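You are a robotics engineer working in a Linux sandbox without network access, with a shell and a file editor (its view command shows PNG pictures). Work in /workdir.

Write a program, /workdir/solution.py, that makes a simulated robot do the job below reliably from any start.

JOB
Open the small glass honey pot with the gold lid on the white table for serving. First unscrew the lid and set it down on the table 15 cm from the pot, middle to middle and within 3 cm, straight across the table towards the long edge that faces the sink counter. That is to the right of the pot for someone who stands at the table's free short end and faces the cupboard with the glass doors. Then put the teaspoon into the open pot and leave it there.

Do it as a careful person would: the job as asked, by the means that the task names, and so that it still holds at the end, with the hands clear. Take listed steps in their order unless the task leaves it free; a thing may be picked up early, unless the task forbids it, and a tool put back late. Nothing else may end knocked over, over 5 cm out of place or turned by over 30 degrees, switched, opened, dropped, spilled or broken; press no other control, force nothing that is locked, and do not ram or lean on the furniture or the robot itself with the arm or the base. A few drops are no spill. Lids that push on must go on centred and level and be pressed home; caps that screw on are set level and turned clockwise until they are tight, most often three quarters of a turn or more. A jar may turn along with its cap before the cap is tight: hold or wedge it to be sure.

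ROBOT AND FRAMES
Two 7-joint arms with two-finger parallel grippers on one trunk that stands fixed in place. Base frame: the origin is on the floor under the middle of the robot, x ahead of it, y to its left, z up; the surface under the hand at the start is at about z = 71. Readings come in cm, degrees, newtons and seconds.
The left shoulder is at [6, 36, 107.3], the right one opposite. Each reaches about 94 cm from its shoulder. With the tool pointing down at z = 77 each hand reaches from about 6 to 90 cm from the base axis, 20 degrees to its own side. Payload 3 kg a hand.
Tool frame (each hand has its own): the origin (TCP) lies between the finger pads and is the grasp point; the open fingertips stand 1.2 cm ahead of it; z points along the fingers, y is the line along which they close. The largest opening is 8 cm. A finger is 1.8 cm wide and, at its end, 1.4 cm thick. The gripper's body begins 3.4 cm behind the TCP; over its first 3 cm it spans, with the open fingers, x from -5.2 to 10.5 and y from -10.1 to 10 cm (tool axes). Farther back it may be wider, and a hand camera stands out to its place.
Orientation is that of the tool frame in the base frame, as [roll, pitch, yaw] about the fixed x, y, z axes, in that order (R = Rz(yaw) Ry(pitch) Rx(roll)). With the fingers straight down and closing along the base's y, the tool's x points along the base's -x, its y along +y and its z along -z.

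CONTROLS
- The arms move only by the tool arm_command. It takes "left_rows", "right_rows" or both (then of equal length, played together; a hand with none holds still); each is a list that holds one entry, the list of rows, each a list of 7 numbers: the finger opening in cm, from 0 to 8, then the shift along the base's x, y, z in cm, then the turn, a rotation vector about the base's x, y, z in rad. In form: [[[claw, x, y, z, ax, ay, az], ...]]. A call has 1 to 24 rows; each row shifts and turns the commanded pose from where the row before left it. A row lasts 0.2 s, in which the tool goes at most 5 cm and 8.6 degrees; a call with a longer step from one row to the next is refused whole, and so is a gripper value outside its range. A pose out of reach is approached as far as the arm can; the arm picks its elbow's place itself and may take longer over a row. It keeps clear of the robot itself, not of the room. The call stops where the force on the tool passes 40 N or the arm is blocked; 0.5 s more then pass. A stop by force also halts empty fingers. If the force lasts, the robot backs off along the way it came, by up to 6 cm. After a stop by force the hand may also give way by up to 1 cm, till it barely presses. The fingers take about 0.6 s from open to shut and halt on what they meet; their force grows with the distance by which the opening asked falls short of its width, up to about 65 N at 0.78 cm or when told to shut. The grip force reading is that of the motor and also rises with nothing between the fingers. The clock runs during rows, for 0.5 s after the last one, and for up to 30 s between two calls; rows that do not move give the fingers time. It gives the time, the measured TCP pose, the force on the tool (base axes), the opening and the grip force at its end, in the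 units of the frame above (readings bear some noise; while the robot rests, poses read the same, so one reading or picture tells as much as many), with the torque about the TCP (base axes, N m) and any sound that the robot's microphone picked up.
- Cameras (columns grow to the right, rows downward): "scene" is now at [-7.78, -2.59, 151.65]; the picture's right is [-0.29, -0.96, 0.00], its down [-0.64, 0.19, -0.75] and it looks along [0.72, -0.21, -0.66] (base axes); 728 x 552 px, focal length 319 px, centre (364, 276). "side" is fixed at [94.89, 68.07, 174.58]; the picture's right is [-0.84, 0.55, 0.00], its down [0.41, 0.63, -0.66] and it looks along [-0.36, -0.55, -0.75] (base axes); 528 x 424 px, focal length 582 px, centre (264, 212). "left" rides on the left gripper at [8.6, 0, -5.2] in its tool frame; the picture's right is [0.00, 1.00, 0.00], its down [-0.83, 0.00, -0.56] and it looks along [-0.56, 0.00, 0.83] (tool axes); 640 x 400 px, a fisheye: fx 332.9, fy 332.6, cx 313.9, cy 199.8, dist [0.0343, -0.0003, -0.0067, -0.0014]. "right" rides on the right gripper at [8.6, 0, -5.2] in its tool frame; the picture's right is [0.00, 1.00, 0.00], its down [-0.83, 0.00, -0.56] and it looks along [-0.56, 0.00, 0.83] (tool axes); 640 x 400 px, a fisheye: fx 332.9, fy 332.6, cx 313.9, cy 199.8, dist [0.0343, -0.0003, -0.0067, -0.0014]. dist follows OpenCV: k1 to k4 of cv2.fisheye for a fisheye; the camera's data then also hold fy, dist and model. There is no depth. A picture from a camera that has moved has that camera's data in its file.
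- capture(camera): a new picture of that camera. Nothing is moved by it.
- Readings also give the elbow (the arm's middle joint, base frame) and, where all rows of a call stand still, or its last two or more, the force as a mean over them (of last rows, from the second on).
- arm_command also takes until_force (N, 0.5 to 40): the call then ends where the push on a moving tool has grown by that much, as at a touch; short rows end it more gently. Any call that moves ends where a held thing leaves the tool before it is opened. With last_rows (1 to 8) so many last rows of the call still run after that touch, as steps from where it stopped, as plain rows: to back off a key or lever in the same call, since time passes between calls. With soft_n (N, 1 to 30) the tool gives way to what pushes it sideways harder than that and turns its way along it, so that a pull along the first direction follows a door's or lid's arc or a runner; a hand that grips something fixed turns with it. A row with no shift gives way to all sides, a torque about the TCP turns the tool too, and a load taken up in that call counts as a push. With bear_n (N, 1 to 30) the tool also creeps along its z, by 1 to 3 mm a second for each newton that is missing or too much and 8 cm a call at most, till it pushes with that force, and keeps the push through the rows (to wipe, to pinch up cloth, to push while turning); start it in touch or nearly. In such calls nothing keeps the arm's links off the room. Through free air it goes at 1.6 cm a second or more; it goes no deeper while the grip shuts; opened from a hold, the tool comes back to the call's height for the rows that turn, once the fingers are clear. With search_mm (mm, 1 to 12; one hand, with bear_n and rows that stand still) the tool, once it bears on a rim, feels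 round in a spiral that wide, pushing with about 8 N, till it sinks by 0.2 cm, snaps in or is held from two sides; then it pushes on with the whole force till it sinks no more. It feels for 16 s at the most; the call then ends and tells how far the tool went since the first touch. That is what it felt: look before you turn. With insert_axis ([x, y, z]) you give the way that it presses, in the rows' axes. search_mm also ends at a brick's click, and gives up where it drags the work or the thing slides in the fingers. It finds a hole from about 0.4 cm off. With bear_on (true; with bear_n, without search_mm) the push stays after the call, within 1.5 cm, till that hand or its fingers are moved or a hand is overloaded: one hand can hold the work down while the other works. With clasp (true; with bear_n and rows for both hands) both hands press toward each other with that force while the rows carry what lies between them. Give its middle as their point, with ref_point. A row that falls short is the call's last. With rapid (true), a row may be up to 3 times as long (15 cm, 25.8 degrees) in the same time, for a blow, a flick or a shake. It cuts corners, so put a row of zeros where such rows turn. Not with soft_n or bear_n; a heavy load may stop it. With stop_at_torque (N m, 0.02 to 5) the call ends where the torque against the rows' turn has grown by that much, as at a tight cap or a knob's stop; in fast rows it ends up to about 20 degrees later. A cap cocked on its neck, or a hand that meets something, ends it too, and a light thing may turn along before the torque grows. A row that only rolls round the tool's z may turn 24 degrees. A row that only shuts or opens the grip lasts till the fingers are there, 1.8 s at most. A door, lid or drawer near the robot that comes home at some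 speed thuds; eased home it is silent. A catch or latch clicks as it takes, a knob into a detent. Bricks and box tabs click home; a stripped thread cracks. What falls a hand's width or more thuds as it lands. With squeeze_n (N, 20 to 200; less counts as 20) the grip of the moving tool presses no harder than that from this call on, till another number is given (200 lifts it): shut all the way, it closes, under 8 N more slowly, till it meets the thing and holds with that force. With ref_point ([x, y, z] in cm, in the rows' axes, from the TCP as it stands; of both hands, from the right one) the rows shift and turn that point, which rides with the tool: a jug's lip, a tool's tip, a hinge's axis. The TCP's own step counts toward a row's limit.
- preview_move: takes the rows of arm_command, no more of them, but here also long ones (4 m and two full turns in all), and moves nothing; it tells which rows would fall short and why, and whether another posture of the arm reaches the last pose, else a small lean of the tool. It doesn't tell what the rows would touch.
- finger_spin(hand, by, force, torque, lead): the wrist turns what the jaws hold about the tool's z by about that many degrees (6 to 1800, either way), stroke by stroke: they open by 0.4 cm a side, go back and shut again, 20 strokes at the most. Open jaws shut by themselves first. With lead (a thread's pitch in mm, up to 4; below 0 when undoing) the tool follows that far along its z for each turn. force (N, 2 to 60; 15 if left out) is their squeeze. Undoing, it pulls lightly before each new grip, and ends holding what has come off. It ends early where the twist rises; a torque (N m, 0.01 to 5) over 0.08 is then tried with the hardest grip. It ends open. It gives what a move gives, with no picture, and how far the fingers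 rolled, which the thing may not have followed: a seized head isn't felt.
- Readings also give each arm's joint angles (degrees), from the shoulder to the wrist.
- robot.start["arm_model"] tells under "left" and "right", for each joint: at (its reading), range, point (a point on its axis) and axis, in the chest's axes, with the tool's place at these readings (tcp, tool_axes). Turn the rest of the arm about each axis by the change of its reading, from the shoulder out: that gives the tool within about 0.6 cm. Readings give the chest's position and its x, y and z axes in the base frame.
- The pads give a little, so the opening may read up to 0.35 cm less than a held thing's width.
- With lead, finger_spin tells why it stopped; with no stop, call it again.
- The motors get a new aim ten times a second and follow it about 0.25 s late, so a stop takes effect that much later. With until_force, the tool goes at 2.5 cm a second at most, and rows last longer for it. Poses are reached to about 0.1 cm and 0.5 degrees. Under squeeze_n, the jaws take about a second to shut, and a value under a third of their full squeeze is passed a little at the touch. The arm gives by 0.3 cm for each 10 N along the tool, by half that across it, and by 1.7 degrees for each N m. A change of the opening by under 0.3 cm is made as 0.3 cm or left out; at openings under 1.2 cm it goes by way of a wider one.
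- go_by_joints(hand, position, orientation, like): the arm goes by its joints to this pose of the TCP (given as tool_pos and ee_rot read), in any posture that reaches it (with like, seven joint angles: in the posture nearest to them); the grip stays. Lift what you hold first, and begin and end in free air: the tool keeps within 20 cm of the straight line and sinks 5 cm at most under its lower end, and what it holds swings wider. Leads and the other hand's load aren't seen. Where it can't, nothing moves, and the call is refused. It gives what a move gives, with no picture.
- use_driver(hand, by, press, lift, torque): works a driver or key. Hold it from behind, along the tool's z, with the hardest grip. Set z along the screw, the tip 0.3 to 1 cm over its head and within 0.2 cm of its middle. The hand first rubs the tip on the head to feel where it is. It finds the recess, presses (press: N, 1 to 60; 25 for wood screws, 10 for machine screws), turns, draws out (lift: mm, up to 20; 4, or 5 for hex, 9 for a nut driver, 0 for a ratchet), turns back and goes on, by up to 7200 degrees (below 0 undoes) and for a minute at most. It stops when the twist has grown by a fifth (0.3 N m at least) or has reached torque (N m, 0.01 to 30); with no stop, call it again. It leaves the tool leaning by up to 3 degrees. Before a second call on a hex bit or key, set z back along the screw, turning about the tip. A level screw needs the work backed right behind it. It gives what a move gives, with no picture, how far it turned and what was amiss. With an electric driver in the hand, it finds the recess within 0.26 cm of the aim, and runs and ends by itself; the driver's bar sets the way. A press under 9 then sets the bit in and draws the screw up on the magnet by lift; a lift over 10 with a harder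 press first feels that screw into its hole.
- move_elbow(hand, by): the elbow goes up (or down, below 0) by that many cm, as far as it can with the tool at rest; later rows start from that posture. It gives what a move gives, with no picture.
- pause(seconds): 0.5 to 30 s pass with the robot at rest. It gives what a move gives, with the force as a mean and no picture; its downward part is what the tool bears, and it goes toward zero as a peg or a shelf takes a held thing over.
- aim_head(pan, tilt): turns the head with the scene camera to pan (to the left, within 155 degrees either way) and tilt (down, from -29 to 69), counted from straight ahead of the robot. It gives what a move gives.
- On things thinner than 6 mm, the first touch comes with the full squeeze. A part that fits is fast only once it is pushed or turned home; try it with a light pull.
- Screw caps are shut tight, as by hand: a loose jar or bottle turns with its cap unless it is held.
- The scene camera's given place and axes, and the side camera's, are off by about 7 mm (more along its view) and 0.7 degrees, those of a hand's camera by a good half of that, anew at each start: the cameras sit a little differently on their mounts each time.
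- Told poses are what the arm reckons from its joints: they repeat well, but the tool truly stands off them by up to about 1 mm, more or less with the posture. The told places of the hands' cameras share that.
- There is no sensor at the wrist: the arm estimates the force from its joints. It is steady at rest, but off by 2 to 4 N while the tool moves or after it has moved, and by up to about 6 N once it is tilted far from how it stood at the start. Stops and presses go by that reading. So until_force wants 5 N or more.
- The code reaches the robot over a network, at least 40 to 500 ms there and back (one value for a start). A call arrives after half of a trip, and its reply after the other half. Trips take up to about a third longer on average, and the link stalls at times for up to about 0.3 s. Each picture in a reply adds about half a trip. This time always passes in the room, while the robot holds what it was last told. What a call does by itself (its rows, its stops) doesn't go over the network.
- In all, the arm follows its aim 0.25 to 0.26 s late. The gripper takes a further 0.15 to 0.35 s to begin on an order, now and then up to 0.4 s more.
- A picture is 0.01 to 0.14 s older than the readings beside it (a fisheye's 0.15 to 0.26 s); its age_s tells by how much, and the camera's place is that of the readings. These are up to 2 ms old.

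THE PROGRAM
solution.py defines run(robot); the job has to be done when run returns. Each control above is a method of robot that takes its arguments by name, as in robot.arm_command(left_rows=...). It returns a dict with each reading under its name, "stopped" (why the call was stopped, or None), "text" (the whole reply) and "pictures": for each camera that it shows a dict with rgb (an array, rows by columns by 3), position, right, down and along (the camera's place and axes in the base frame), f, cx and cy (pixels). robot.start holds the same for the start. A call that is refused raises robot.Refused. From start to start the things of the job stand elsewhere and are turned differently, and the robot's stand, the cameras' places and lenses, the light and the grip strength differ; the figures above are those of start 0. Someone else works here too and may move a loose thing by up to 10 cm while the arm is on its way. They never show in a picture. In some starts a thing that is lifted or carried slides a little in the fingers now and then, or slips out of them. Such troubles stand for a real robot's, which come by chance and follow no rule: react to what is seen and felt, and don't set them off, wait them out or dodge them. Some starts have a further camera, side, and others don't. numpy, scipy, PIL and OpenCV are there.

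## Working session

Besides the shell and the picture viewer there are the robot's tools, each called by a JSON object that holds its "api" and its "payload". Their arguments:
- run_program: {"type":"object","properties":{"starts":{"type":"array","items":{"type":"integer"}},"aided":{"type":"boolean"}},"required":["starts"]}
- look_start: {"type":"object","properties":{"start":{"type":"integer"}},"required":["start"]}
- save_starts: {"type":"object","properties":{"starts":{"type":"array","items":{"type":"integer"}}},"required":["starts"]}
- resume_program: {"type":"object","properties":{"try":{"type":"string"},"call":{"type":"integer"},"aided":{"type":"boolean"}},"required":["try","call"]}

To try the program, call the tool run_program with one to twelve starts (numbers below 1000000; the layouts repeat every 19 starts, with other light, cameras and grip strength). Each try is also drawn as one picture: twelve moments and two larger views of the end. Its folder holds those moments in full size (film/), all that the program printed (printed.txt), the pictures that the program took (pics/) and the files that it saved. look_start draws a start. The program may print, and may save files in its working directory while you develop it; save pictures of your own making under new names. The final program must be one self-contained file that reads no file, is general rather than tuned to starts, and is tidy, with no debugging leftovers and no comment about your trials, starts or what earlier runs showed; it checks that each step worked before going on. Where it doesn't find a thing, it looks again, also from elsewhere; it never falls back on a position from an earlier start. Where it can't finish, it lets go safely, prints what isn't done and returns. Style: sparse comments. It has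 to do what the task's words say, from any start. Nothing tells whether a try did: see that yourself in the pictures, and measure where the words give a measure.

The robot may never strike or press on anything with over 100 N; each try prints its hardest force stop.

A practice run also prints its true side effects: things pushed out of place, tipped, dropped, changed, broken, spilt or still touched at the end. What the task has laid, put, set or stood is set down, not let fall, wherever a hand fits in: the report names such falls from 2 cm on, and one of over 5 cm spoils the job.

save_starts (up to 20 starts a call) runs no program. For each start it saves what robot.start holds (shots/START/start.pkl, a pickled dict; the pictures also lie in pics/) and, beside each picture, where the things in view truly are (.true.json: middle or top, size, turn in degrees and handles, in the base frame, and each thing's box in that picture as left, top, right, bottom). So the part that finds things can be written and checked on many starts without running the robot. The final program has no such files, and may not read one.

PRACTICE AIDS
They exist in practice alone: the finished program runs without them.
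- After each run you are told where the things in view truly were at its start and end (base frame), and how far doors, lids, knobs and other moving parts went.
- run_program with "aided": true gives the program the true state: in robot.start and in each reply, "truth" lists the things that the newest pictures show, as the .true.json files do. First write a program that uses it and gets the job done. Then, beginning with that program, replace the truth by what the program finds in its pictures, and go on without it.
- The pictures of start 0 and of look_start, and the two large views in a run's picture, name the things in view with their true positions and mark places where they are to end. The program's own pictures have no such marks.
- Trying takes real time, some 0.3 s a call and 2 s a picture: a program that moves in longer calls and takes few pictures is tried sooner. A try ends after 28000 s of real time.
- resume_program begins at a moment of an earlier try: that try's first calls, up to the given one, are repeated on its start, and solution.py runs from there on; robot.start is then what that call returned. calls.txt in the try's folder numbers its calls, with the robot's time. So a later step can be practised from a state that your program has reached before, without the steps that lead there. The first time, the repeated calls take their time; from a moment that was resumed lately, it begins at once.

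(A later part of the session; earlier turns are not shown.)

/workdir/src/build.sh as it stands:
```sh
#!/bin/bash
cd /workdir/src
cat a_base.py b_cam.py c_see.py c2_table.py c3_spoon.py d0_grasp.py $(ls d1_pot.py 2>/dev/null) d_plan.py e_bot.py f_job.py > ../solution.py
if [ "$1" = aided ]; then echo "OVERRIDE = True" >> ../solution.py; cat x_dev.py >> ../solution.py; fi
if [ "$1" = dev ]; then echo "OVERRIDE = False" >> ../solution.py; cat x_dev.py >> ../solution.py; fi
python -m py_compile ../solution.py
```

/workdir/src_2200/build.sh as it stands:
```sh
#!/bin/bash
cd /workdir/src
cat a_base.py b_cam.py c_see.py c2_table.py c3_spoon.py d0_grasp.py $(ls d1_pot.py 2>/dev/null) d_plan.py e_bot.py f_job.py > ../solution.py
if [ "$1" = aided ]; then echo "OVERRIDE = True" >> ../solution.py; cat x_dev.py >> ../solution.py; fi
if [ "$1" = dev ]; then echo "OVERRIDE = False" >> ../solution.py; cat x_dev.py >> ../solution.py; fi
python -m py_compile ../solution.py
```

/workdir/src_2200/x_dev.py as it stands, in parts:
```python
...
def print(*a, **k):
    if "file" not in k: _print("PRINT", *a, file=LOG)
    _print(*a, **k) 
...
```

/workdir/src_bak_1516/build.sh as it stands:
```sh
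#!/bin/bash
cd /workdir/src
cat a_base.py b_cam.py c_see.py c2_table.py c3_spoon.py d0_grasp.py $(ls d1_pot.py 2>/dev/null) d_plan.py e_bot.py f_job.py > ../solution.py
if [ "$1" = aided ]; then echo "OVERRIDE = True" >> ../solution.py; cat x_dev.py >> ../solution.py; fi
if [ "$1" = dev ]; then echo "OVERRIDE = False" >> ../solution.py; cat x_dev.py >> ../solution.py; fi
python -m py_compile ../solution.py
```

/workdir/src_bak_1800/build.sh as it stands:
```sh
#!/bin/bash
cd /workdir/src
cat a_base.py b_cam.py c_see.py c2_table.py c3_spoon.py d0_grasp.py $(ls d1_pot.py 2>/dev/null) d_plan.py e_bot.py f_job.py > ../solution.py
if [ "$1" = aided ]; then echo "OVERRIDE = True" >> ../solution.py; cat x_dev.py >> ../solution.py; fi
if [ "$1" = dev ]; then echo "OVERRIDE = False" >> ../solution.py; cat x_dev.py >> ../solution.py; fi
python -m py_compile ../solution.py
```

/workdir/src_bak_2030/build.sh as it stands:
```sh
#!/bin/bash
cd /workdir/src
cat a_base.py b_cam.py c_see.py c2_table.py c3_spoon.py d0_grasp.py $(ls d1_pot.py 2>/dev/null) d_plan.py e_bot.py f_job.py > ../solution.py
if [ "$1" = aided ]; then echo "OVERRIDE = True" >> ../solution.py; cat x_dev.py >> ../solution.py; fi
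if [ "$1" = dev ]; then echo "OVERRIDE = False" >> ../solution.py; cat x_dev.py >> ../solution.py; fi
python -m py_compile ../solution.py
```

View /workdir/runs/042_start8013/film.png

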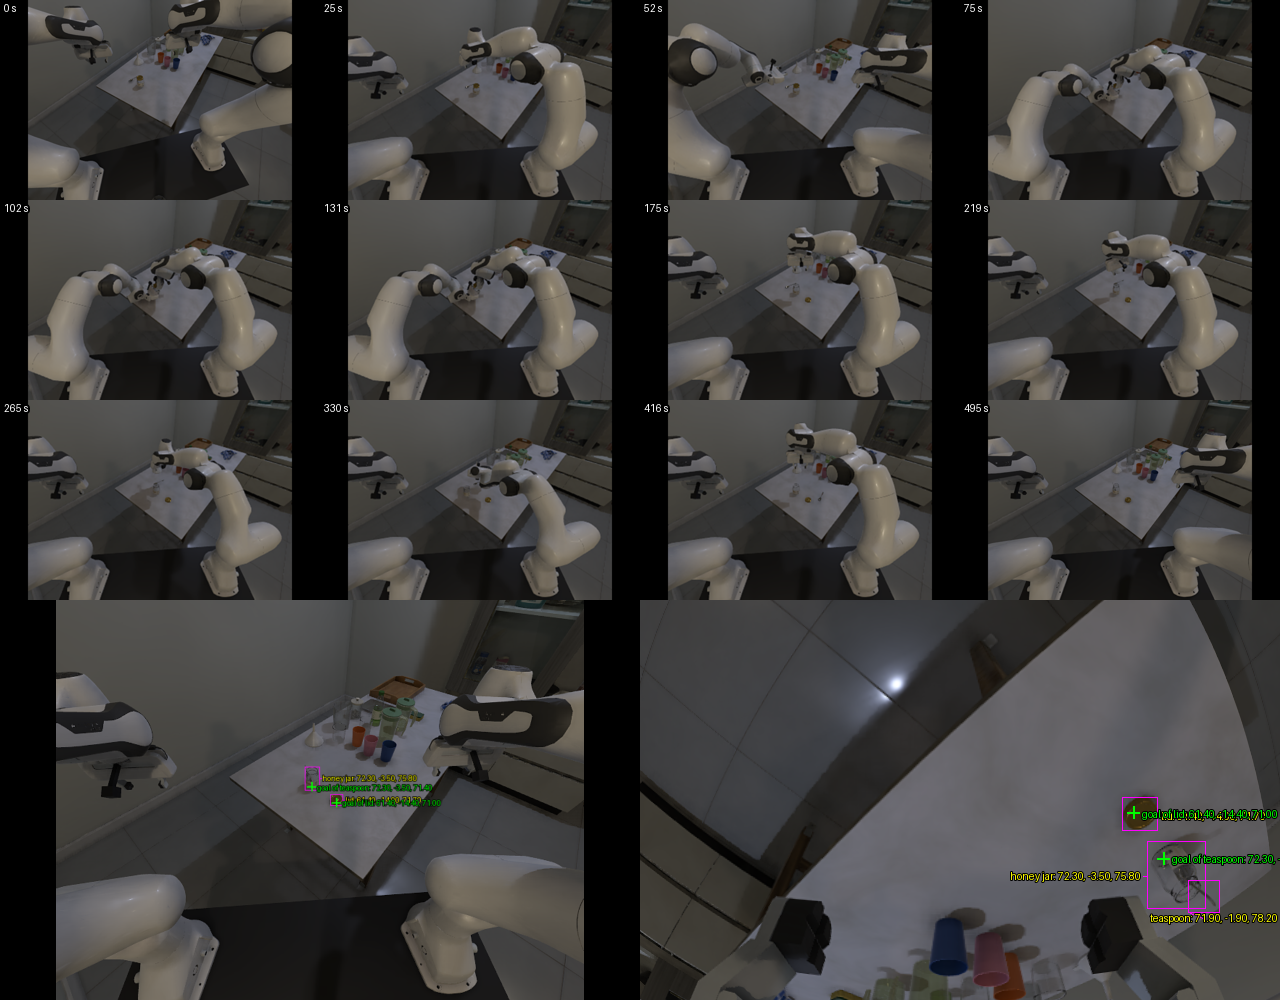

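```bash
cd /workdir/src; ./build.sh; cd ..; awk 'length>120' solution.py | wc -l; python -m pyflakes solution.py 2>/dev/null; diff solution_clean_2200.py solution.py; md5sum solution.py; cp solution.py solution_clean_2300.py
```

```text
0
633a634,637
> def usable(plans):
>     return [plan for plan in plans if plan.cost < USABLE]
> 
> 
637c641
<     for plan in plans:
---
>     for plan in usable(plans):
639c643
<         if seen[kind(plan)] <= count and plan.cost < USABLE:
---
>         if seen[kind(plan)] <= count:
841c845,846
<         spots = self.spots(spoon, things, 8, 6.0)
---
>         by_then = things + pot_shape(pot)
>         spots = self.spots(spoon, by_then, 8, 6.0)
845c850
<         later = self.standing(targets, pot, things, gap(targets, spoon) / 15) if len(targets) else []
---
>         later = self.standing(targets, pot, by_then, gap(targets, spoon) / 15) if len(targets) else []
883c888
<         u, way, turn, lean = choices([-5.3, 4.3], np.arange(-100, 101, 25.0), np.arange(0, 360, 15.0), LEANS)
---
>         u, way, turn, lean = choices([-5.3, 4.3], np.arange(-100, 101, 25.0), np.arange(0, 360, 7.5), LEANS)
1043c1048
<         self.tried, self.ruled_out, self.spoon_trail, self.pot_moves = [], [], [], 0
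---
>         self.tried, self.ruled_out, self.spoon_trail, self.returns = [], [], [], 0
1065c1070
<         plans = [plan for plan in plans if plan.cost < USABLE]
---
>         plans = usable(plans)
1301,1304c1306,1307
<     def move_pot(self):
<         """Puts the open pot back where it stood."""
<         self.pot_moves += 1
<         plan = self.hover(self.planner.carrying(NECK, self.pot, self.home, self.things(pot=False)))
---
>     def move_pot(self, to):
>         plan = self.hover(self.planner.carrying(NECK, self.pot, to, self.things(pot=False)))
1309c1312,1330
<         self.pot = self.home
---
>         self.pot = to
> 
>     def return_pot(self):
>         self.returns += 1
>         self.move_pot(self.home)
> 
>     def make_way(self):
>         """Stands the pot aside if the spoon can then be laid down elsewhere, and tells the plans for that."""
>         planner, lid = self.planner, self.things(pot=False, spoon=False)
>         if self.returns >= 3 or not usable(planner.shifting(self.spoon, self.home, lid)):
>             return []
>         spots = planner.spots(self.pot, self.things(pot=False), 8)
>         for spot in spots[(gap(spots, self.pot) > 8) & (planner.reach(spots).min(0) < 78)][:12]:
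>             plans = usable(planner.shifting(self.spoon, self.home, lid + pot_shape(spot)))
>             if plans and usable(planner.carrying(NECK, self.pot, spot, self.things(pot=False))):
>                 self.move_pot(spot)
>                 self.let_go()
>                 return plans
>         return []
1370a1392,1393
>         if not usable(plan for plan, _ in ways):
>             ways = [(plan, self.shift_spoon) for plan in self.make_way()]
1392a1416,1424
>     def next_step(self):
>         if self.capped:
>             return self.open_pot
>         if not self.served and self.returns < 5 and gap(self.pot, self.home) > 1.5:
>             return self.return_pot
>         if gap(self.lid, self.goal()) > 1.2:
>             return self.move_lid
>         return None if self.served else self.move_spoon
> 
1394c1426
<         patience = 18
---
>         patience, steps_left = 16, 16
1396d1427
<             patience -= 1
1401,1409c1432,1433
<                 if self.capped:
<                     self.open_pot()
<                 elif not self.served and self.pot_moves < 3 and gap(self.pot, self.home) > 1.5:
<                     self.move_pot()
<                 elif gap(self.lid, self.goal()) > 1.2:
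<                     self.move_lid()
<                 elif not self.served:
<                     self.move_spoon()
<                 else:
---
>                 step = self.next_step()
>                 if step is None or not steps_left:
1410a1435,1436
>                 step()
>                 steps_left -= 1
1414c1440
<                 patience -= 4 * isinstance(hitch, Lost)
---
>                 patience -= 5 if isinstance(hitch, Lost) else 1
0b201e4da6917ceb7189f4fd1b5e1514  solution.py
```

{"api": "run_program", "payload": {"starts": [9001,9002,9003,9004,9005,9006,9007,9008,9009,9010,9011,9012]}}

```text
start 9001: the program ran to its end; ended at 514 s after 312 calls; force stops 0; side effects: none; picture: runs/043_start9001/film.png
truly, at the start (base frame, cm): honey jar middle [72.1, -3.7, 75.8], turned -135.0 degrees; lid middle [72.1, -3.7, 80.2], turned -135.0 degrees; teaspoon middle [82.7, 1.6, 71.7], turned 125.0 degrees; honey jar top [72.1, -3.7, 71.4], turned -135.0 degrees
truly, at the end (base frame, cm): honey jar middle [72.1, -3.7, 75.8], turned -135.0 degrees; lid middle [61.5, -14.1, 71.7], turned 106.0 degrees; work table top [122.7, -42.8, 71.0], turned -135.0 degrees; teaspoon middle [71.8, -5.2, 78.2], turned 67.0 degrees; honey jar top [72.1, -3.7, 71.4], turned -135.0 degrees
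Looking again: stopped in row 1 (left hand): the held thing left the tool; the commanded pose is now the measured one
Looking again: the teaspoon is not where it lay
Looking again: stopped in row 4 (left hand): the held thing left the tool; the commanded pose is now the measured one
Looking again: stopped in row 4 (left hand): the held thing left the tool; the commanded pose is now the measured one
Done.

start 9002: the program ran to its end; ended at 383 s after 216 calls; force stops 0; side effects: none; picture: runs/043_start9002/film.png
truly, at the start (base frame, cm): honey jar middle [70.6, -0.2, 75.8], turned -135.0 degrees; lid middle [70.6, -0.2, 80.2], turned -135.0 degrees; teaspoon middle [92.4, -17.3, 71.7], turned 19.0 degrees; honey jar top [70.6, -0.2, 71.4], turned -135.0 degrees
truly, at the end (base frame, cm): honey jar middle [70.7, -0.2, 75.8], turned -135.0 degrees; lid middle [60.2, -10.9, 71.7], turned 165.0 degrees; teaspoon middle [69.8, 1.0, 78.2], turned -62.0 degrees; honey jar top [70.7, -0.2, 71.4], turned -135.0 degrees
Looking again: the teaspoon is not where it lay
Looking again: stopped in row 4 (right hand): the held thing left the tool; the commanded pose is now the measured one
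Done.

start 9003: the program ran to its end; ended at 288 s after 166 calls; force stops 0; side effects: none; picture: runs/043_start9003/film.png
truly, at the start (base frame, cm): honey jar middle [90.4, 16.4, 75.8], turned -135.0 degrees; lid middle [90.4, 16.4, 80.2], turned -135.0 degrees; teaspoon middle [70.4, 11.4, 71.7], turned 76.0 degrees; honey jar top [90.4, 16.4, 71.4], turned -135.0 degrees
truly, at the end (base frame, cm): honey jar middle [90.5, 16.6, 75.8], turned -135.0 degrees; lid middle [79.8, 5.9, 71.7], turned 106.0 degrees; work table top [122.7, -42.8, 71.0], turned -135.0 degrees; teaspoon middle [91.3, 15.3, 78.2], turned 126.0 degrees; honey jar top [90.5, 16.6, 71.4], turned -135.0 degrees
Done.

start 9004: the program ran to its end; ended at 275 s after 168 calls; force stops 0; side effects: none; picture: runs/043_start9004/film.png
truly, at the start (base frame, cm): honey jar middle [64.9, 1.7, 75.8], turned -90.0 degrees; lid middle [64.9, 1.7, 80.2], turned -90.0 degrees; teaspoon middle [76.7, 4.1, 71.7], turned 77.0 degrees; honey jar top [64.9, 1.7, 71.4], turned -90.0 degrees
truly, at the end (base frame, cm): honey jar middle [64.4, 1.3, 75.8], turned -92.0 degrees; lid middle [64.7, -13.6, 71.7], turned -150.0 degrees; work table top [122.0, -18.5, 71.0], turned -90.0 degrees; teaspoon middle [63.8, 0.0, 78.1], turned 58.0 degrees; honey jar top [64.4, 1.3, 71.4], turned -92.0 degrees
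Done.

start 9005: the program ran to its end; ended at 228 s after 133 calls; force stops 0; side effects: none; picture: runs/043_start9005/film.png
truly, at the start (base frame, cm): honey jar middle [62.1, -1.4, 75.8], turned -90.0 degrees; lid middle [62.1, -1.4, 80.2], turned -90.0 degrees; work table top [127.0, -13.5, 71.0], turned -90.0 degrees; teaspoon middle [57.4, 12.7, 71.7], turned -12.0 degrees; honey jar top [62.1, -1.4, 71.4], turned -90.0 degrees; funnel middle [77.7, 7.0, 77.2], turned 0.0 degrees; plastic cup middle [88.7, -24.0, 76.0], turned -50.0 degrees; plastic cup middle [90.7, -34.0, 76.0], turned -90.0 degrees
truly, at the end (base frame, cm): honey jar middle [62.1, -1.2, 75.8], turned -90.0 degrees; lid middle [61.9, -16.3, 71.7], turned 146.0 degrees; teaspoon middle [60.7, -0.4, 78.2], turned -27.0 degrees; honey jar top [62.1, -1.2, 71.4], turned -90.0 degrees
Done.

start 9006: the program ran to its end; ended at 288 s after 175 calls; force stops 0; side effects: none; picture: runs/043_start9006/film.png
truly, at the start (base frame, cm): honey jar middle [60.2, 8.1, 75.8], turned -135.0 degrees; lid middle [60.2, 8.1, 80.2], turned -135.0 degrees; work table top [119.2, -39.2, 71.0], turned -135.0 degrees; teaspoon middle [77.6, 2.8, 71.7], turned 83.0 degrees; honey jar top [60.2, 8.1, 71.4], turned -135.0 degrees; plastic cup middle [82.0, -31.0, 76.0], turned -135.0 degrees; plastic cup middle [87.6, -22.5, 76.0], turned -95.0 degrees
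truly, at the end (base frame, cm): honey jar middle [60.2, 8.1, 75.8], turned -135.0 degrees; lid middle [49.4, -2.7, 71.7], turned 167.0 degrees; work table top [119.2, -39.2, 71.0], turned -135.0 degrees; teaspoon middle [58.7, 7.5, 78.2], turned 17.0 degrees; honey jar top [60.2, 8.1, 71.4], turned -135.0 degrees
Done.

start 9007: the program ran to its end; ended at 344 s after 222 calls; force stops 0; side effects: none; picture: runs/043_start9007/film.png
truly, at the start (base frame, cm): honey jar middle [69.0, 0.4, 75.8], turned -135.0 degrees; lid middle [69.0, 0.4, 80.2], turned -135.0 degrees; work table top [126.2, -46.3, 71.0], turned -135.0 degrees; teaspoon middle [83.4, 13.3, 71.7], turned 81.0 degrees; honey jar top [69.0, 0.4, 71.4], turned -135.0 degrees
truly, at the end (base frame, cm): honey jar middle [69.1, 0.5, 75.8], turned -135.0 degrees; lid middle [58.6, -10.0, 71.7], turned 106.0 degrees; work table top [126.2, -46.3, 71.0], turned -135.0 degrees; teaspoon middle [68.2, -0.7, 78.2], turned 38.0 degrees; honey jar top [69.1, 0.5, 71.4], turned -135.0 degrees
Looking again: the teaspoon is not where it lay
Looking again: stopped in row 2 (left hand): the held thing left the tool; the commanded pose is now the measured one
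Done.

start 9008: the program ran to its end; ended at 299 s after 184 calls; force stops 0; side effects: none; picture: runs/043_start9008/film.png
truly, at the start (base frame, cm): honey jar middle [52.7, 4.0, 75.8], turned -135.0 degrees; lid middle [52.7, 4.0, 80.2], turned -135.0 degrees; work table top [119.2, -46.3, 71.0], turned -135.0 degrees; teaspoon middle [82.0, -3.7, 71.7], turned -124.0 degrees; honey jar top [52.7, 4.0, 71.4], turned -135.0 degrees; plastic cup middle [80.6, -36.8, 76.0], turned -135.0 degrees; plastic cup middle [86.3, -28.3, 76.0], turned -95.0 degrees; jug lid middle [99.7, -41.7, 88.2], turned -35.0 degrees
truly, at the end (base frame, cm): honey jar middle [52.8, 4.1, 75.8], turned -135.0 degrees; lid middle [42.6, -6.4, 71.7], turned 165.0 degrees; work table top [119.2, -46.3, 71.0], turned -135.0 degrees; teaspoon middle [51.4, 3.4, 78.2], turned 27.0 degrees; honey jar top [52.8, 4.1, 71.4], turned -135.0 degrees
Done.

start 9009: the program ran to its end; ended at 284 s after 162 calls; force stops 0; side effects: none; picture: runs/043_start9009/film.png
truly, at the start (base frame, cm): honey jar middle [81.2, 11.8, 75.8], turned -135.0 degrees; lid middle [81.2, 11.8, 80.2], turned -135.0 degrees; work table top [122.7, -42.8, 71.0], turned -135.0 degrees; teaspoon middle [91.0, 26.8, 71.7], turned -47.0 degrees; honey jar top [81.2, 11.8, 71.4], turned -135.0 degrees
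truly, at the end (base frame, cm): honey jar middle [81.3, 11.8, 75.8], turned -135.0 degrees; lid middle [70.9, 0.9, 71.7], turned 167.0 degrees; teaspoon middle [81.9, 13.1, 78.2], turned -118.0 degrees; honey jar top [81.3, 11.8, 71.4], turned -135.0 degrees
Done.

start 9010: the program ran to its end; ended at 234 s after 147 calls; force stops 0; side effects: none; picture: runs/043_start9010/film.png
truly, at the start (base frame, cm): honey jar middle [70.6, -9.4, 75.8], turned -135.0 degrees; lid middle [70.6, -9.4, 80.2], turned -135.0 degrees; work table top [119.2, -46.3, 71.0], turned -135.0 degrees; teaspoon middle [69.1, 10.1, 71.7], turned 106.0 degrees; honey jar top [70.6, -9.4, 71.4], turned -135.0 degrees; plastic cup middle [82.5, -38.6, 76.0], turned -135.0 degrees; plastic cup middle [88.1, -30.1, 76.0], turned -95.0 degrees; jug lid middle [101.5, -43.5, 88.2], turned -35.0 degrees
truly, at the end (base frame, cm): honey jar middle [70.6, -9.4, 75.8], turned -135.0 degrees; lid middle [59.9, -20.2, 71.7], turned 166.0 degrees; work table top [119.2, -46.3, 71.0], turned -135.0 degrees; teaspoon middle [71.8, -10.6, 78.3], turned 142.0 degrees; honey jar top [70.6, -9.4, 71.4], turned -135.0 degrees
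Done.

start 9011: the program ran to its end; ended at 297 s after 189 calls; force stops 0; side effects: none; picture: runs/043_start9011/film.png
truly, at the start (base frame, cm): honey jar middle [85.8, 0.1, 75.8], turned -135.0 degrees; lid middle [85.8, 0.1, 80.2], turned -135.0 degrees; work table top [119.2, -39.2, 71.0], turned -135.0 degrees; teaspoon middle [56.3, 9.2, 71.7], turned 48.0 degrees; honey jar top [85.8, 0.1, 71.4], turned -135.0 degrees
truly, at the end (base frame, cm): honey jar middle [85.8, 0.2, 75.8], turned -135.0 degrees; lid middle [75.0, -10.3, 71.7], turned -179.0 degrees; work table top [119.2, -39.2, 71.0], turned -135.0 degrees; teaspoon middle [86.9, -0.8, 78.2], turned 117.0 degrees; honey jar top [85.8, 0.2, 71.4], turned -135.0 degrees
Looking again: the teaspoon is not in the jaws as it should be
Done.

start 9012: the program ran to its end; ended at 519 s after 278 calls; force stops 0; side effects: none; picture: runs/043_start9012/film.png
truly, at the start (base frame, cm): honey jar middle [73.7, 18.3, 75.8], turned -135.0 degrees; lid middle [73.7, 18.3, 80.2], turned -135.0 degrees; teaspoon middle [73.4, -5.1, 71.7], turned -26.0 degrees; honey jar top [73.7, 18.3, 71.4], turned -135.0 degrees
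truly, at the end (base frame, cm): honey jar middle [73.7, 18.3, 75.8], turned -135.0 degrees; lid middle [63.0, 7.6, 71.7], turned 168.0 degrees; work table top [126.2, -39.2, 71.0], turned -135.0 degrees; teaspoon middle [73.8, 20.0, 78.3], turned -87.0 degrees; honey jar top [73.7, 18.3, 71.4], turned -135.0 degrees
Looking again: the teaspoon is not where it lay
Looking again: stopped in row 4 (right hand): the held thing left the tool; the commanded pose is now the measured one
Looking again: the right hand has lost its hold
Done.
```

{"api": "run_program", "payload": {"starts": [9013,9014,9015,9016,9017,9018,9019,9020,9035,9037,9030,9026]}}

```text
start 9013: the program ran to its end; ended at 344 s after 178 calls; force stops 0; side effects: none; picture: runs/044_start9013/film.png
truly, at the start (base frame, cm): honey jar middle [73.1, -15.7, 75.8], turned -135.0 degrees; lid middle [73.1, -15.7, 80.2], turned -135.0 degrees; work table top [119.1, -46.3, 71.0], turned -135.0 degrees; teaspoon middle [75.7, 9.5, 71.7], turned -128.0 degrees; honey jar top [73.1, -15.7, 71.4], turned -135.0 degrees
truly, at the end (base frame, cm): honey jar middle [73.1, -15.8, 75.8], turned -135.0 degrees; lid middle [62.7, -26.5, 71.7], turned 107.0 degrees; work table top [119.1, -46.3, 71.0], turned -135.0 degrees; teaspoon middle [74.6, -15.4, 78.2], turned -160.0 degrees; honey jar top [73.1, -15.8, 71.4], turned -135.0 degrees
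Done.

start 9014: the program ran to its end; ended at 251 s after 151 calls; force stops 0; side effects: none; picture: runs/044_start9014/film.png
truly, at the start (base frame, cm): honey jar middle [78.7, -2.3, 75.8], turned -135.0 degrees; lid middle [78.7, -2.3, 80.2], turned -135.0 degrees; work table top [122.7, -42.8, 71.0], turned -135.0 degrees; teaspoon middle [79.0, 24.8, 71.7], turned -16.0 degrees; honey jar top [78.7, -2.3, 71.4], turned -135.0 degrees
truly, at the end (base frame, cm): honey jar middle [78.6, -2.5, 75.8], turned -135.0 degrees; lid middle [68.3, -12.9, 71.7], turned 105.0 degrees; work table top [122.7, -42.8, 71.0], turned -135.0 degrees; teaspoon middle [78.8, -3.9, 78.2], turned 97.0 degrees; honey jar top [78.6, -2.5, 71.4], turned -135.0 degrees
Looking again: the teaspoon is not where it lay
Done.

start 9015: the program ran to its end; ended at 240 s after 138 calls; force stops 0; side effects: none; picture: runs/044_start9015/film.png
truly, at the start (base frame, cm): honey jar middle [74.3, -11.8, 75.8], turned -135.0 degrees; lid middle [74.3, -11.8, 80.2], turned -135.0 degrees; work table top [122.7, -49.8, 71.0], turned -135.0 degrees; teaspoon middle [82.5, 11.4, 71.7], turned -28.0 degrees; honey jar top [74.3, -11.8, 71.4], turned -135.0 degrees; plastic cup middle [80.8, -37.0, 76.0], turned -135.0 degrees
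truly, at the end (base frame, cm): honey jar middle [74.3, -11.9, 75.8], turned -135.0 degrees; lid middle [63.6, -22.5, 71.7], turned 164.0 degrees; work table top [122.7, -49.8, 71.0], turned -135.0 degrees; teaspoon middle [74.7, -13.4, 78.2], turned 112.0 degrees; honey jar top [74.3, -11.9, 71.4], turned -135.0 degrees
Done.

start 9016: the program ran to its end; ended at 321 s after 185 calls; force stops 0; side effects: none; picture: runs/044_start9016/film.png
truly, at the start (base frame, cm): honey jar middle [85.5, 5.7, 75.8], turned -135.0 degrees; lid middle [85.5, 5.7, 80.2], turned -135.0 degrees; work table top [126.2, -46.3, 71.0], turned -135.0 degrees; teaspoon middle [89.4, -6.4, 71.7], turned 172.0 degrees; honey jar top [85.5, 5.7, 71.4], turned -135.0 degrees
truly, at the end (base frame, cm): honey jar middle [85.5, 5.8, 75.8], turned -135.0 degrees; lid middle [74.9, -5.1, 71.7], turned 165.0 degrees; work table top [126.2, -46.3, 71.0], turned -135.0 degrees; teaspoon middle [87.1, 5.6, 78.2], turned 179.0 degrees; honey jar top [85.5, 5.8, 71.4], turned -135.0 degrees
Done.

start 9017: the program ran to its end; ended at 467 s after 301 calls; force stops 1, the hardest at 40 N; side effects: none; picture: runs/044_start9017/film.png
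truly, at the start (base frame, cm): honey jar middle [74.8, -5.4, 75.8], turned -135.0 degrees; lid middle [74.8, -5.4, 80.2], turned -135.0 degrees; work table top [126.2, -39.2, 71.0], turned -135.0 degrees; teaspoon middle [82.6, 31.0, 71.7], turned 70.0 degrees; honey jar top [74.8, -5.4, 71.4], turned -135.0 degrees
truly, at the end (base frame, cm): honey jar middle [74.8, -5.4, 75.8], turned -135.0 degrees; lid middle [64.2, -15.9, 71.7], turned 169.0 degrees; work table top [126.2, -39.2, 71.0], turned -135.0 degrees; teaspoon middle [74.2, -6.6, 78.1], turned 87.0 degrees; honey jar top [74.8, -5.4, 71.4], turned -135.0 degrees
Looking again: stopped in row 6 (left hand): the held thing left the tool; the commanded pose is now the measured one
Looking again: stopped in row 7 (left hand): the held thing left the tool; the commanded pose is now the measured one
Done.

start 9018: the program ran to its end; ended at 362 s after 207 calls; force stops 0; side effects: none; picture: runs/044_start9018/film.png
truly, at the start (base frame, cm): honey jar middle [75.0, 24.0, 75.8], turned -135.0 degrees; lid middle [75.0, 24.0, 80.2], turned -135.0 degrees; work table top [122.7, -42.8, 71.0], turned -135.0 degrees; teaspoon middle [87.7, 18.8, 71.7], turned -58.0 degrees; honey jar top [75.0, 24.0, 71.4], turned -135.0 degrees
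truly, at the end (base frame, cm): honey jar middle [75.0, 24.0, 75.8], turned -135.0 degrees; lid middle [64.3, 13.2, 71.7], turned 165.0 degrees; work table top [122.7, -42.8, 71.0], turned -135.0 degrees; teaspoon middle [75.7, 25.4, 78.2], turned -112.0 degrees; honey jar top [75.0, 24.0, 71.4], turned -135.0 degrees
Looking again: the teaspoon is not where it lay
Done.

start 9019: the program ran to its end; ended at 283 s after 156 calls; force stops 0; side effects: none; picture: runs/044_start9019/film.png
truly, at the start (base frame, cm): honey jar middle [75.0, 7.6, 75.8], turned -135.0 degrees; lid middle [75.0, 7.6, 80.2], turned -135.0 degrees; work table top [122.7, -42.8, 71.0], turned -135.0 degrees; teaspoon middle [85.7, 26.0, 71.7], turned -108.0 degrees; honey jar top [75.0, 7.6, 71.4], turned -135.0 degrees; plastic cup middle [81.5, -30.5, 76.0], turned -135.0 degrees; plastic cup middle [87.1, -22.1, 76.0], turned -95.0 degrees; jug lid middle [100.5, -35.5, 88.2], turned -35.0 degrees
truly, at the end (base frame, cm): honey jar middle [75.1, 7.5, 75.8], turned -135.0 degrees; lid middle [64.6, -3.0, 71.7], turned 107.0 degrees; work table top [122.7, -42.8, 71.0], turned -135.0 degrees; teaspoon middle [76.4, 8.0, 78.2], turned -147.0 degrees; honey jar top [75.1, 7.5, 71.4], turned -135.0 degrees
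Done.

start 9020: the program ran to its end; ended at 332 s after 205 calls; force stops 0; side effects: none; picture: runs/044_start9020/film.png
truly, at the start (base frame, cm): honey jar middle [72.1, -3.7, 75.8], turned -135.0 degrees; lid middle [72.1, -3.7, 80.2], turned -135.0 degrees; teaspoon middle [82.7, 1.6, 71.7], turned 125.0 degrees; honey jar top [72.1, -3.7, 71.4], turned -135.0 degrees
truly, at the end (base frame, cm): honey jar middle [72.0, -3.8, 75.8], turned -135.0 degrees; lid middle [61.6, -14.2, 71.7], turned 105.0 degrees; work table top [122.7, -42.8, 71.0], turned -135.0 degrees; teaspoon middle [71.6, -5.3, 78.2], turned 71.0 degrees; honey jar top [72.0, -3.8, 71.4], turned -135.0 degrees
Done.

start 9035: the program ran to its end; ended at 388 s after 185 calls; force stops 0; side effects: none; picture: runs/044_start9035/film.png
truly, at the start (base frame, cm): honey jar middle [85.5, 5.7, 75.8], turned -135.0 degrees; lid middle [85.5, 5.7, 80.2], turned -135.0 degrees; work table top [126.2, -46.3, 71.0], turned -135.0 degrees; teaspoon middle [89.4, -6.4, 71.7], turned 172.0 degrees; honey jar top [85.5, 5.7, 71.4], turned -135.0 degrees
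truly, at the end (base frame, cm): honey jar middle [85.6, 5.8, 75.8], turned -135.0 degrees; lid middle [74.9, -4.6, 71.7], turned 162.0 degrees; work table top [126.2, -46.3, 71.0], turned -135.0 degrees; teaspoon middle [87.1, 5.6, 78.2], turned 178.0 degrees; honey jar top [85.6, 5.8, 71.4], turned -135.0 degrees
Done.

start 9037: the program ran to its end; ended at 321 s after 190 calls; force stops 0; side effects: none; picture: runs/044_start9037/film.png
truly, at the start (base frame, cm): honey jar middle [74.9, 24.1, 75.8], turned -135.0 degrees; lid middle [74.9, 24.1, 80.2], turned -135.0 degrees; work table top [122.7, -42.8, 71.0], turned -135.0 degrees; teaspoon middle [87.7, 18.8, 71.7], turned -58.0 degrees; honey jar top [74.9, 24.1, 71.4], turned -135.0 degrees
truly, at the end (base frame, cm): honey jar middle [75.0, 24.1, 75.8], turned -134.0 degrees; lid middle [64.6, 13.3, 71.7], turned 168.0 degrees; work table top [122.7, -42.8, 71.0], turned -135.0 degrees; teaspoon middle [74.6, 22.7, 78.2], turned 54.0 degrees; honey jar top [75.0, 24.1, 71.4], turned -134.0 degrees
Done.

start 9030: the program ran to its end; ended at 297 s after 159 calls; force stops 0; side effects: none; picture: runs/044_start9030/film.png
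truly, at the start (base frame, cm): honey jar middle [85.8, 0.1, 75.8], turned -135.0 degrees; lid middle [85.8, 0.1, 80.2], turned -135.0 degrees; teaspoon middle [56.3, 9.2, 71.7], turned 48.0 degrees; honey jar top [85.8, 0.1, 71.4], turned -135.0 degrees; plastic cup middle [85.6, -34.7, 76.0], turned -135.0 degrees; plastic cup middle [91.3, -26.2, 76.0], turned -95.0 degrees
truly, at the end (base frame, cm): honey jar middle [85.7, 0.1, 75.8], turned -135.0 degrees; lid middle [75.1, -10.6, 71.7], turned -179.0 degrees; work table top [119.2, -39.2, 71.0], turned -135.0 degrees; teaspoon middle [86.4, -1.4, 78.2], turned 100.0 degrees; honey jar top [85.7, 0.1, 71.4], turned -135.0 degrees
Done.

start 9026: the program ran to its end; ended at 337 s after 175 calls; force stops 0; side effects: none; picture: runs/044_start9026/film.png
truly, at the start (base frame, cm): honey jar middle [69.0, 0.4, 75.8], turned -135.0 degrees; lid middle [69.0, 0.4, 80.2], turned -135.0 degrees; work table top [126.2, -46.3, 71.0], turned -135.0 degrees; teaspoon middle [83.4, 13.3, 71.7], turned 81.0 degrees; honey jar top [69.0, 0.4, 71.4], turned -135.0 degrees
truly, at the end (base frame, cm): honey jar middle [68.9, 0.4, 75.8], turned -135.0 degrees; lid middle [58.4, -10.3, 71.7], turned 161.0 degrees; work table top [126.2, -46.3, 71.0], turned -135.0 degrees; teaspoon middle [68.6, 0.1, 77.6], turned 50.0 degrees; honey jar top [68.9, 0.4, 71.4], turned -135.0 degrees
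Done.
```

View /workdir/runs/043_start9001/film.png

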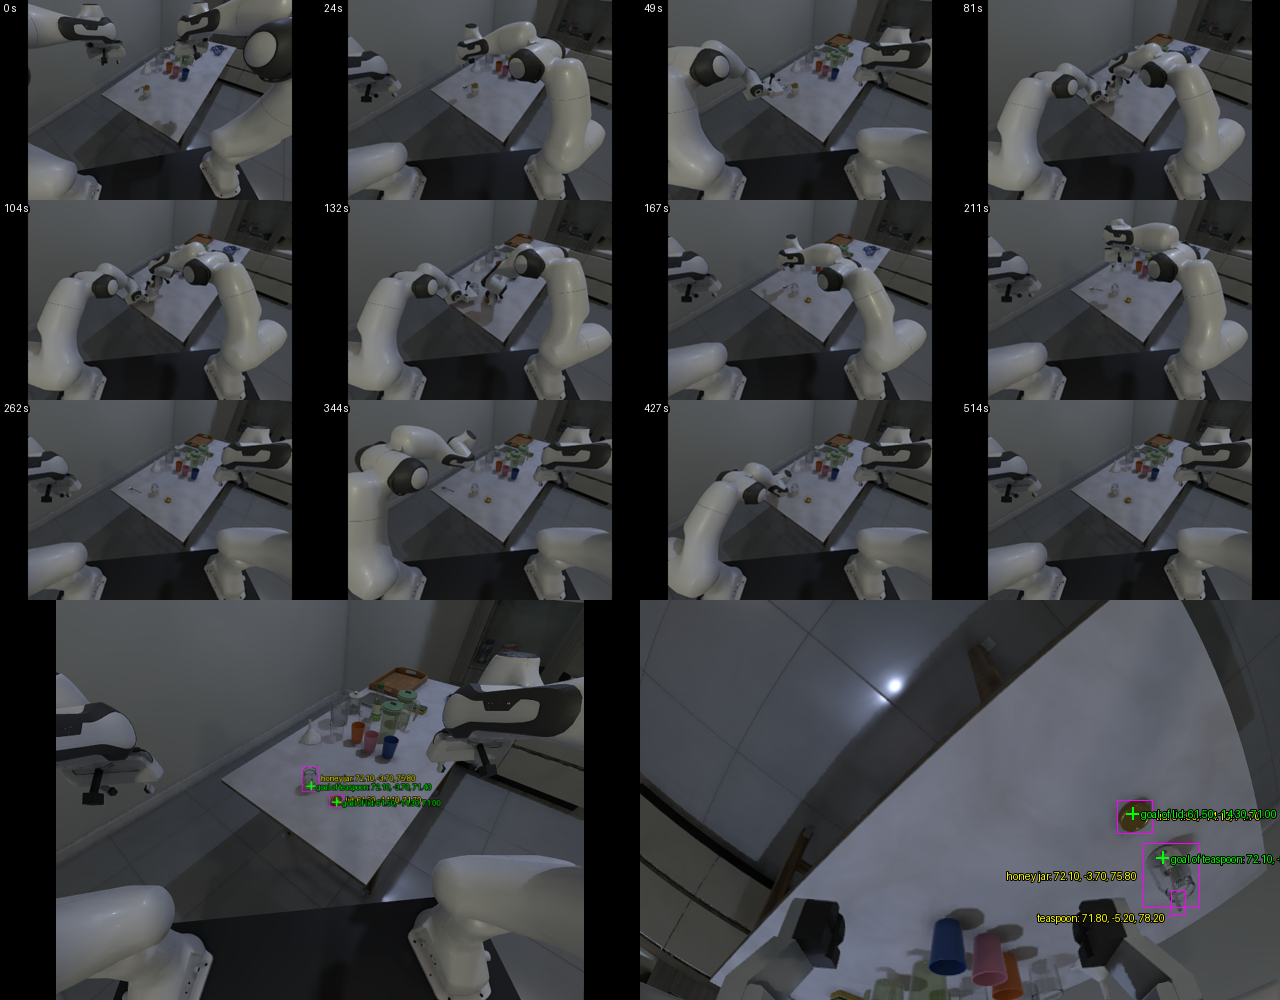

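```bash
cd /workdir; head -3 runs/044_start9017/calls.txt; grep -n -i -E "stop|force" runs/044_start9017/calls.txt | head; ls runs/044_start9017/film runs/044_start9017/pics | head -150 | tr '\n' ' '
python - <<'E'
import numpy as np
R={9001:(72.1,-3.7,61.5,-14.1,-135),9002:(70.7,-.2,60.2,-10.9,-135),9003:(90.5,16.6,79.8,5.9,-135),9004:(64.4,1.3,64.7,-13.6,-90),9005:(62.1,-1.2,61.9,-16.3,-90),9006:(60.2,8.1,49.4,-2.7,-135),9007:(69.1,.5,58.6,-10,-135),9008:(52.8,4.1,42.6,-6.4,-135),9009:(81.3,11.8,70.9,.9,-135),9010:(70.6,-9.4,59.9,-20.2,-135),9011:(85.8,.2,75,-10.3,-135),9012:(73.7,18.3,63,7.6,-135),
9013:(73.1,-15.8,62.7,-26.5,-135),9014:(78.6,-2.5,68.3,-12.9,-135),9015:(74.3,-11.9,63.6,-22.5,-135),9016:(85.5,5.8,74.9,-5.1,-135),9017:(74.8,-5.4,64.2,-15.9,-135),9018:(75,24,64.3,13.2,-135),9019:(75.1,7.5,64.6,-3,-135),9020:(72,-3.8,61.6,-14.2,-135),9035:(85.6,5.8,74.9,-4.6,-135),9037:(75,24.1,64.6,13.3,-135),9030:(85.7,.1,75.1,-10.6,-135),9026:(68.9,.4,58.4,-10.3,-135)}
e={s:np.hypot(x+15*np.cos(np.radians(a))-u,y+15*np.sin(np.radians(a))-v) for s,(x,y,u,v,a) in R.items()}
print('\n',len(e),'max lid error',max(e.values()), 'layouts',len({s%19 for s in R}))
E
```

```text
1 1.6 s go_by_joints
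2 3.7 s go_by_joints
3 6.1 s go_by_joints
runs/044_start9017/film: 00_0s.png 01_20s.png 02_47s.png 03_73s.png 04_99s.png 05_129s.png 06_164s.png 07_204s.png 08_253s.png 09_318s.png 10_398s.png 11_467s.png  runs/044_start9017/pics: 000_left.json 000_left.png 000_right.json 000_right.png 000_scene.json 000_scene.png 000_side.json 000_side.png 010_left.json 010_left.png 011_right.json 011_right.png 012_scene.json 012_scene.png 018_left.json 018_left.png 027_right.json 027_right.png 035_left.json 035_left.png 038_left.json 038_left.png 040_left.json 040_left.png 049_right.json 049_right.png 108_right.json 108_right.png 116_left.json 116_left.png 124_left.json 124_left.png 126_left.json 126_left.png 142_right.json 142_right.png 151_left.json 151_left.png 158_left.json 158_left.png 166_left.json 166_left.png 168_left.json 168_left.png 184_right.json 184_right.png 193_left.json 193_left.png 199_left.json 199_left.png 207_right.json 207_right.png 214_left.json 214_left.png 215_right.json 215_right.png 216_scene.json 216_scene.png 221_left.json 221_left.png 229_left.json 229_left.png 231_left.json 231_left.png 249_right.json 249_right.png 257_left.json 257_left.png 266_right.json 266_right.png 268_right.json 268_right.png 285_right.json 285_right.png 293_left.json 293_left.png 300_left.json 300_left.png 302_left.json 302_left.png 311_left.json 311_left.png 314_left.json 314_left.png 324_right.json 324_right.png 332_left.json 332_left.png 338_left.json 338_left.png 
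 24 max lid error 0.4203437678305594 layouts 19
```

View /workdir/runs/044_start9017/film.png

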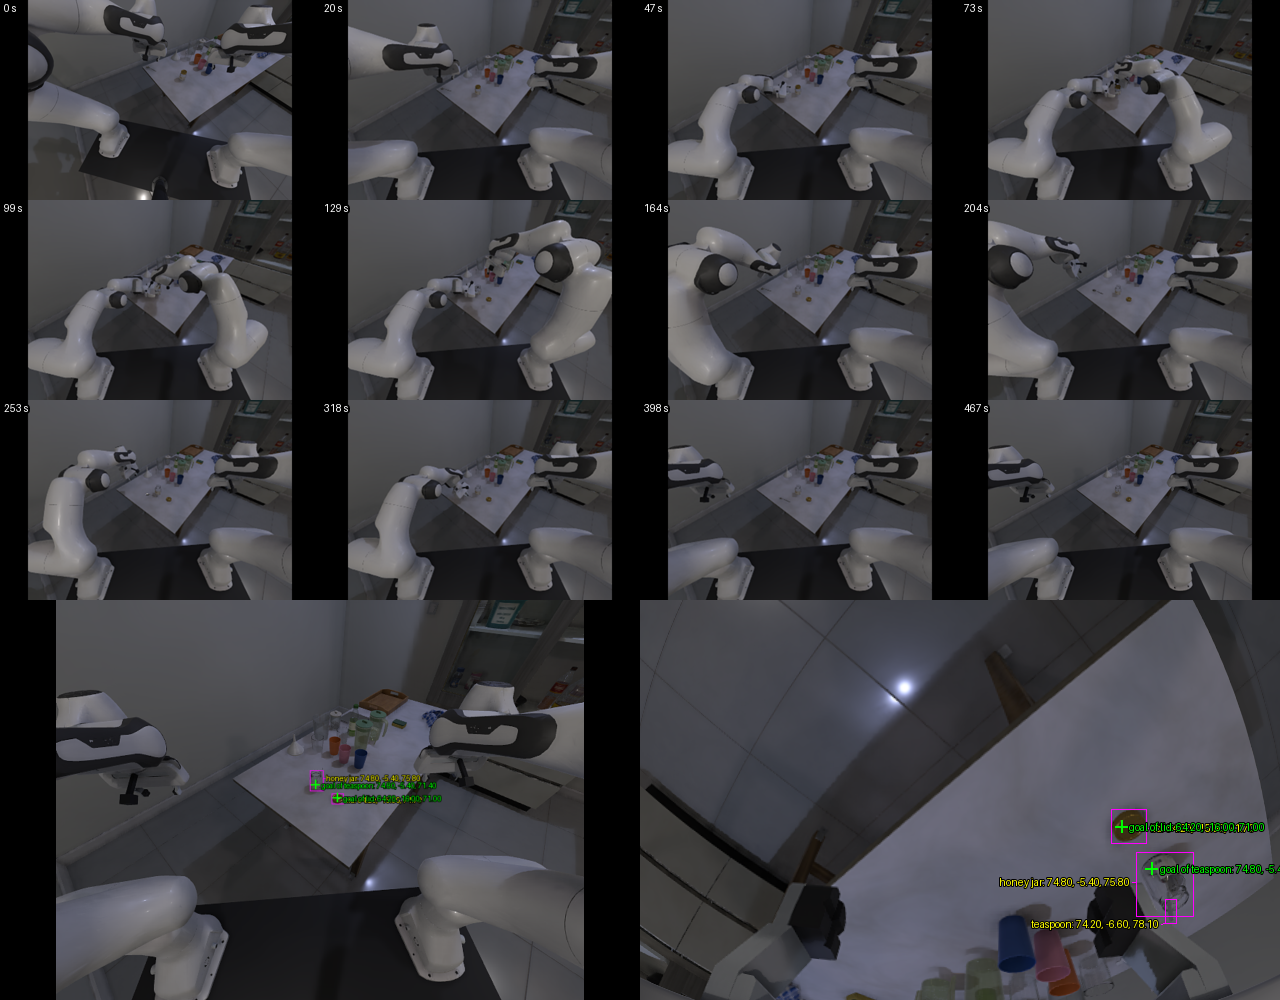

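View /workdir/runs/044_start9026/film.png

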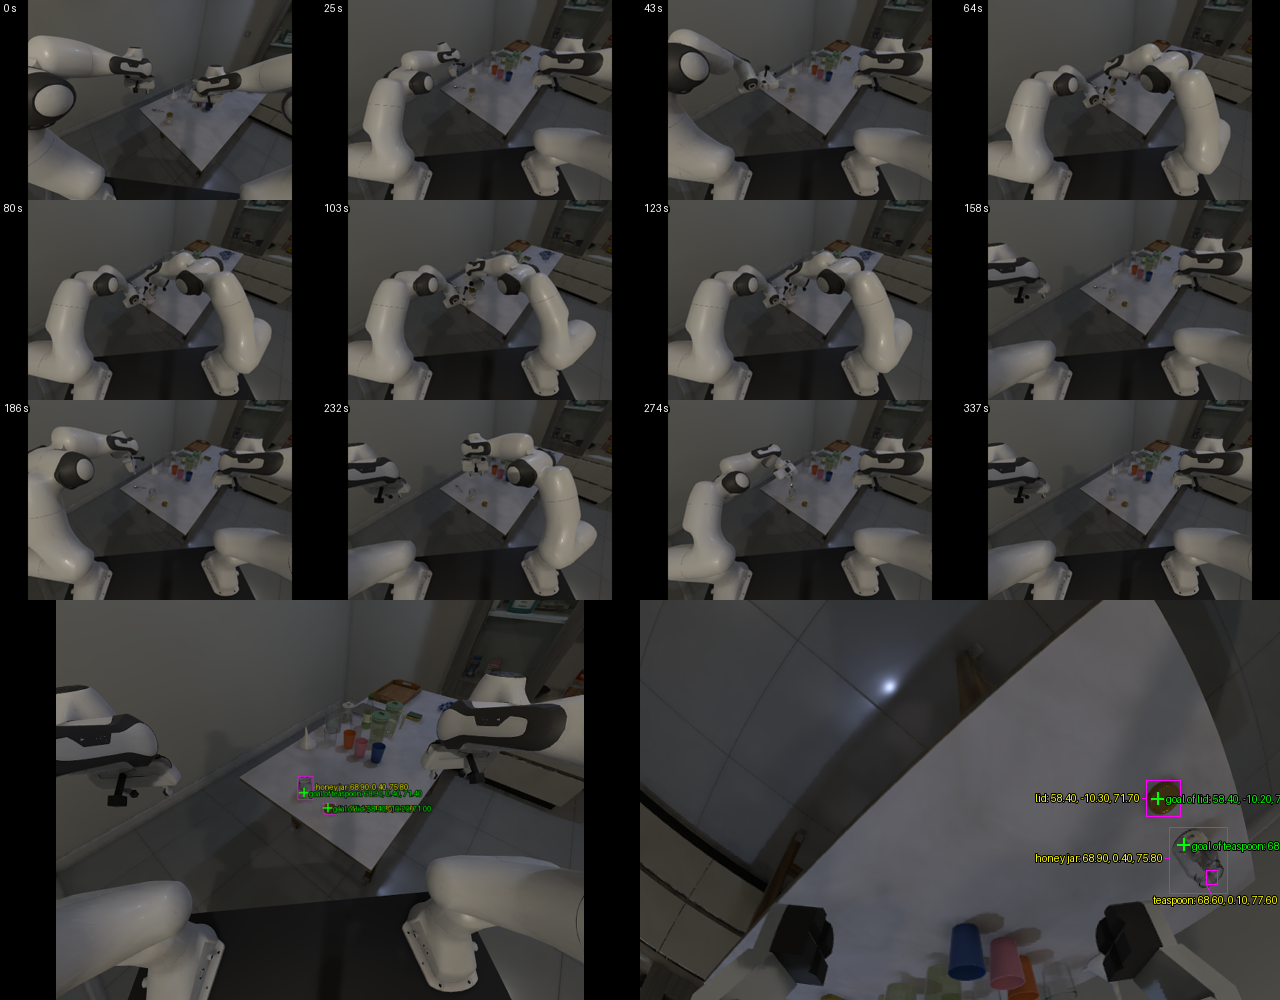

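```bash
cd /workdir/src; ./build.sh dev; echo built
```

```text
built
```

{"api": "run_program", "payload": {"starts": [9017], "aided": true}}

```text
start 9017: the program ran to its end; ended at 256 s after 164 calls; force stops 0; side effects: none; picture: runs/045_start9017/film.png
truly, at the start (base frame, cm): honey jar middle [74.8, -5.4, 75.8], turned -135.0 degrees; lid middle [74.8, -5.4, 80.2], turned -135.0 degrees; work table top [126.2, -39.2, 71.0], turned -135.0 degrees; teaspoon middle [82.6, 31.0, 71.7], turned 70.0 degrees; honey jar top [74.8, -5.4, 71.4], turned -135.0 degrees
truly, at the end (base frame, cm): honey jar middle [74.9, -5.4, 75.8], turned -135.0 degrees; lid middle [64.1, -15.9, 71.7], turned 165.0 degrees; work table top [126.2, -39.2, 71.0], turned -135.0 degrees; teaspoon middle [74.7, -7.0, 78.2], turned 90.0 degrees; honey jar top [74.9, -5.4, 71.4], turned -135.0 degrees
Looking again: the teaspoon is not where it lay
Done.
```

```bash
cd /workdir/src; ./build.sh; md5sum ../solution.py; cd ..; d=$(ls -d runs/*_start9017 | tail -1); echo $d; grep -n "STOP" $d/log.txt | cut -c1-290; diff <(cut -d' ' -f4 runs/044_start9017/calls.txt) <(cut -d' ' -f4 $d/calls.txt) | head -5
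```

```text
0b201e4da6917ceb7189f4fd1b5e1514  ../solution.py
runs/045_start9017
96:    74 121s arm_c right n18 [ 64.13 -15.91  72.46 -59.66 -25.1 ] w 5.8 F [-1.2 -1.2  1.6] q [  11.   48.    4.  101.   31.   43. -132.] STOP stopped in row 17 (right hand): the force on the tool changed by as much as was asked; the commanded pose now 
176:    129 207s arm_c left n17 [82.96 21.04 72.54 68.   35.1 ] w 2.59 F [-0.2  0.8  0.6] q [ 22.  77. -10.  49. -31.  57. -74.] STOP stopped in row 16 (left hand): the force on the tool changed by as much as was asked; the commanded pose now l
106,209d105
< arm_command
< arm_command
< arm_command
< arm_command
```

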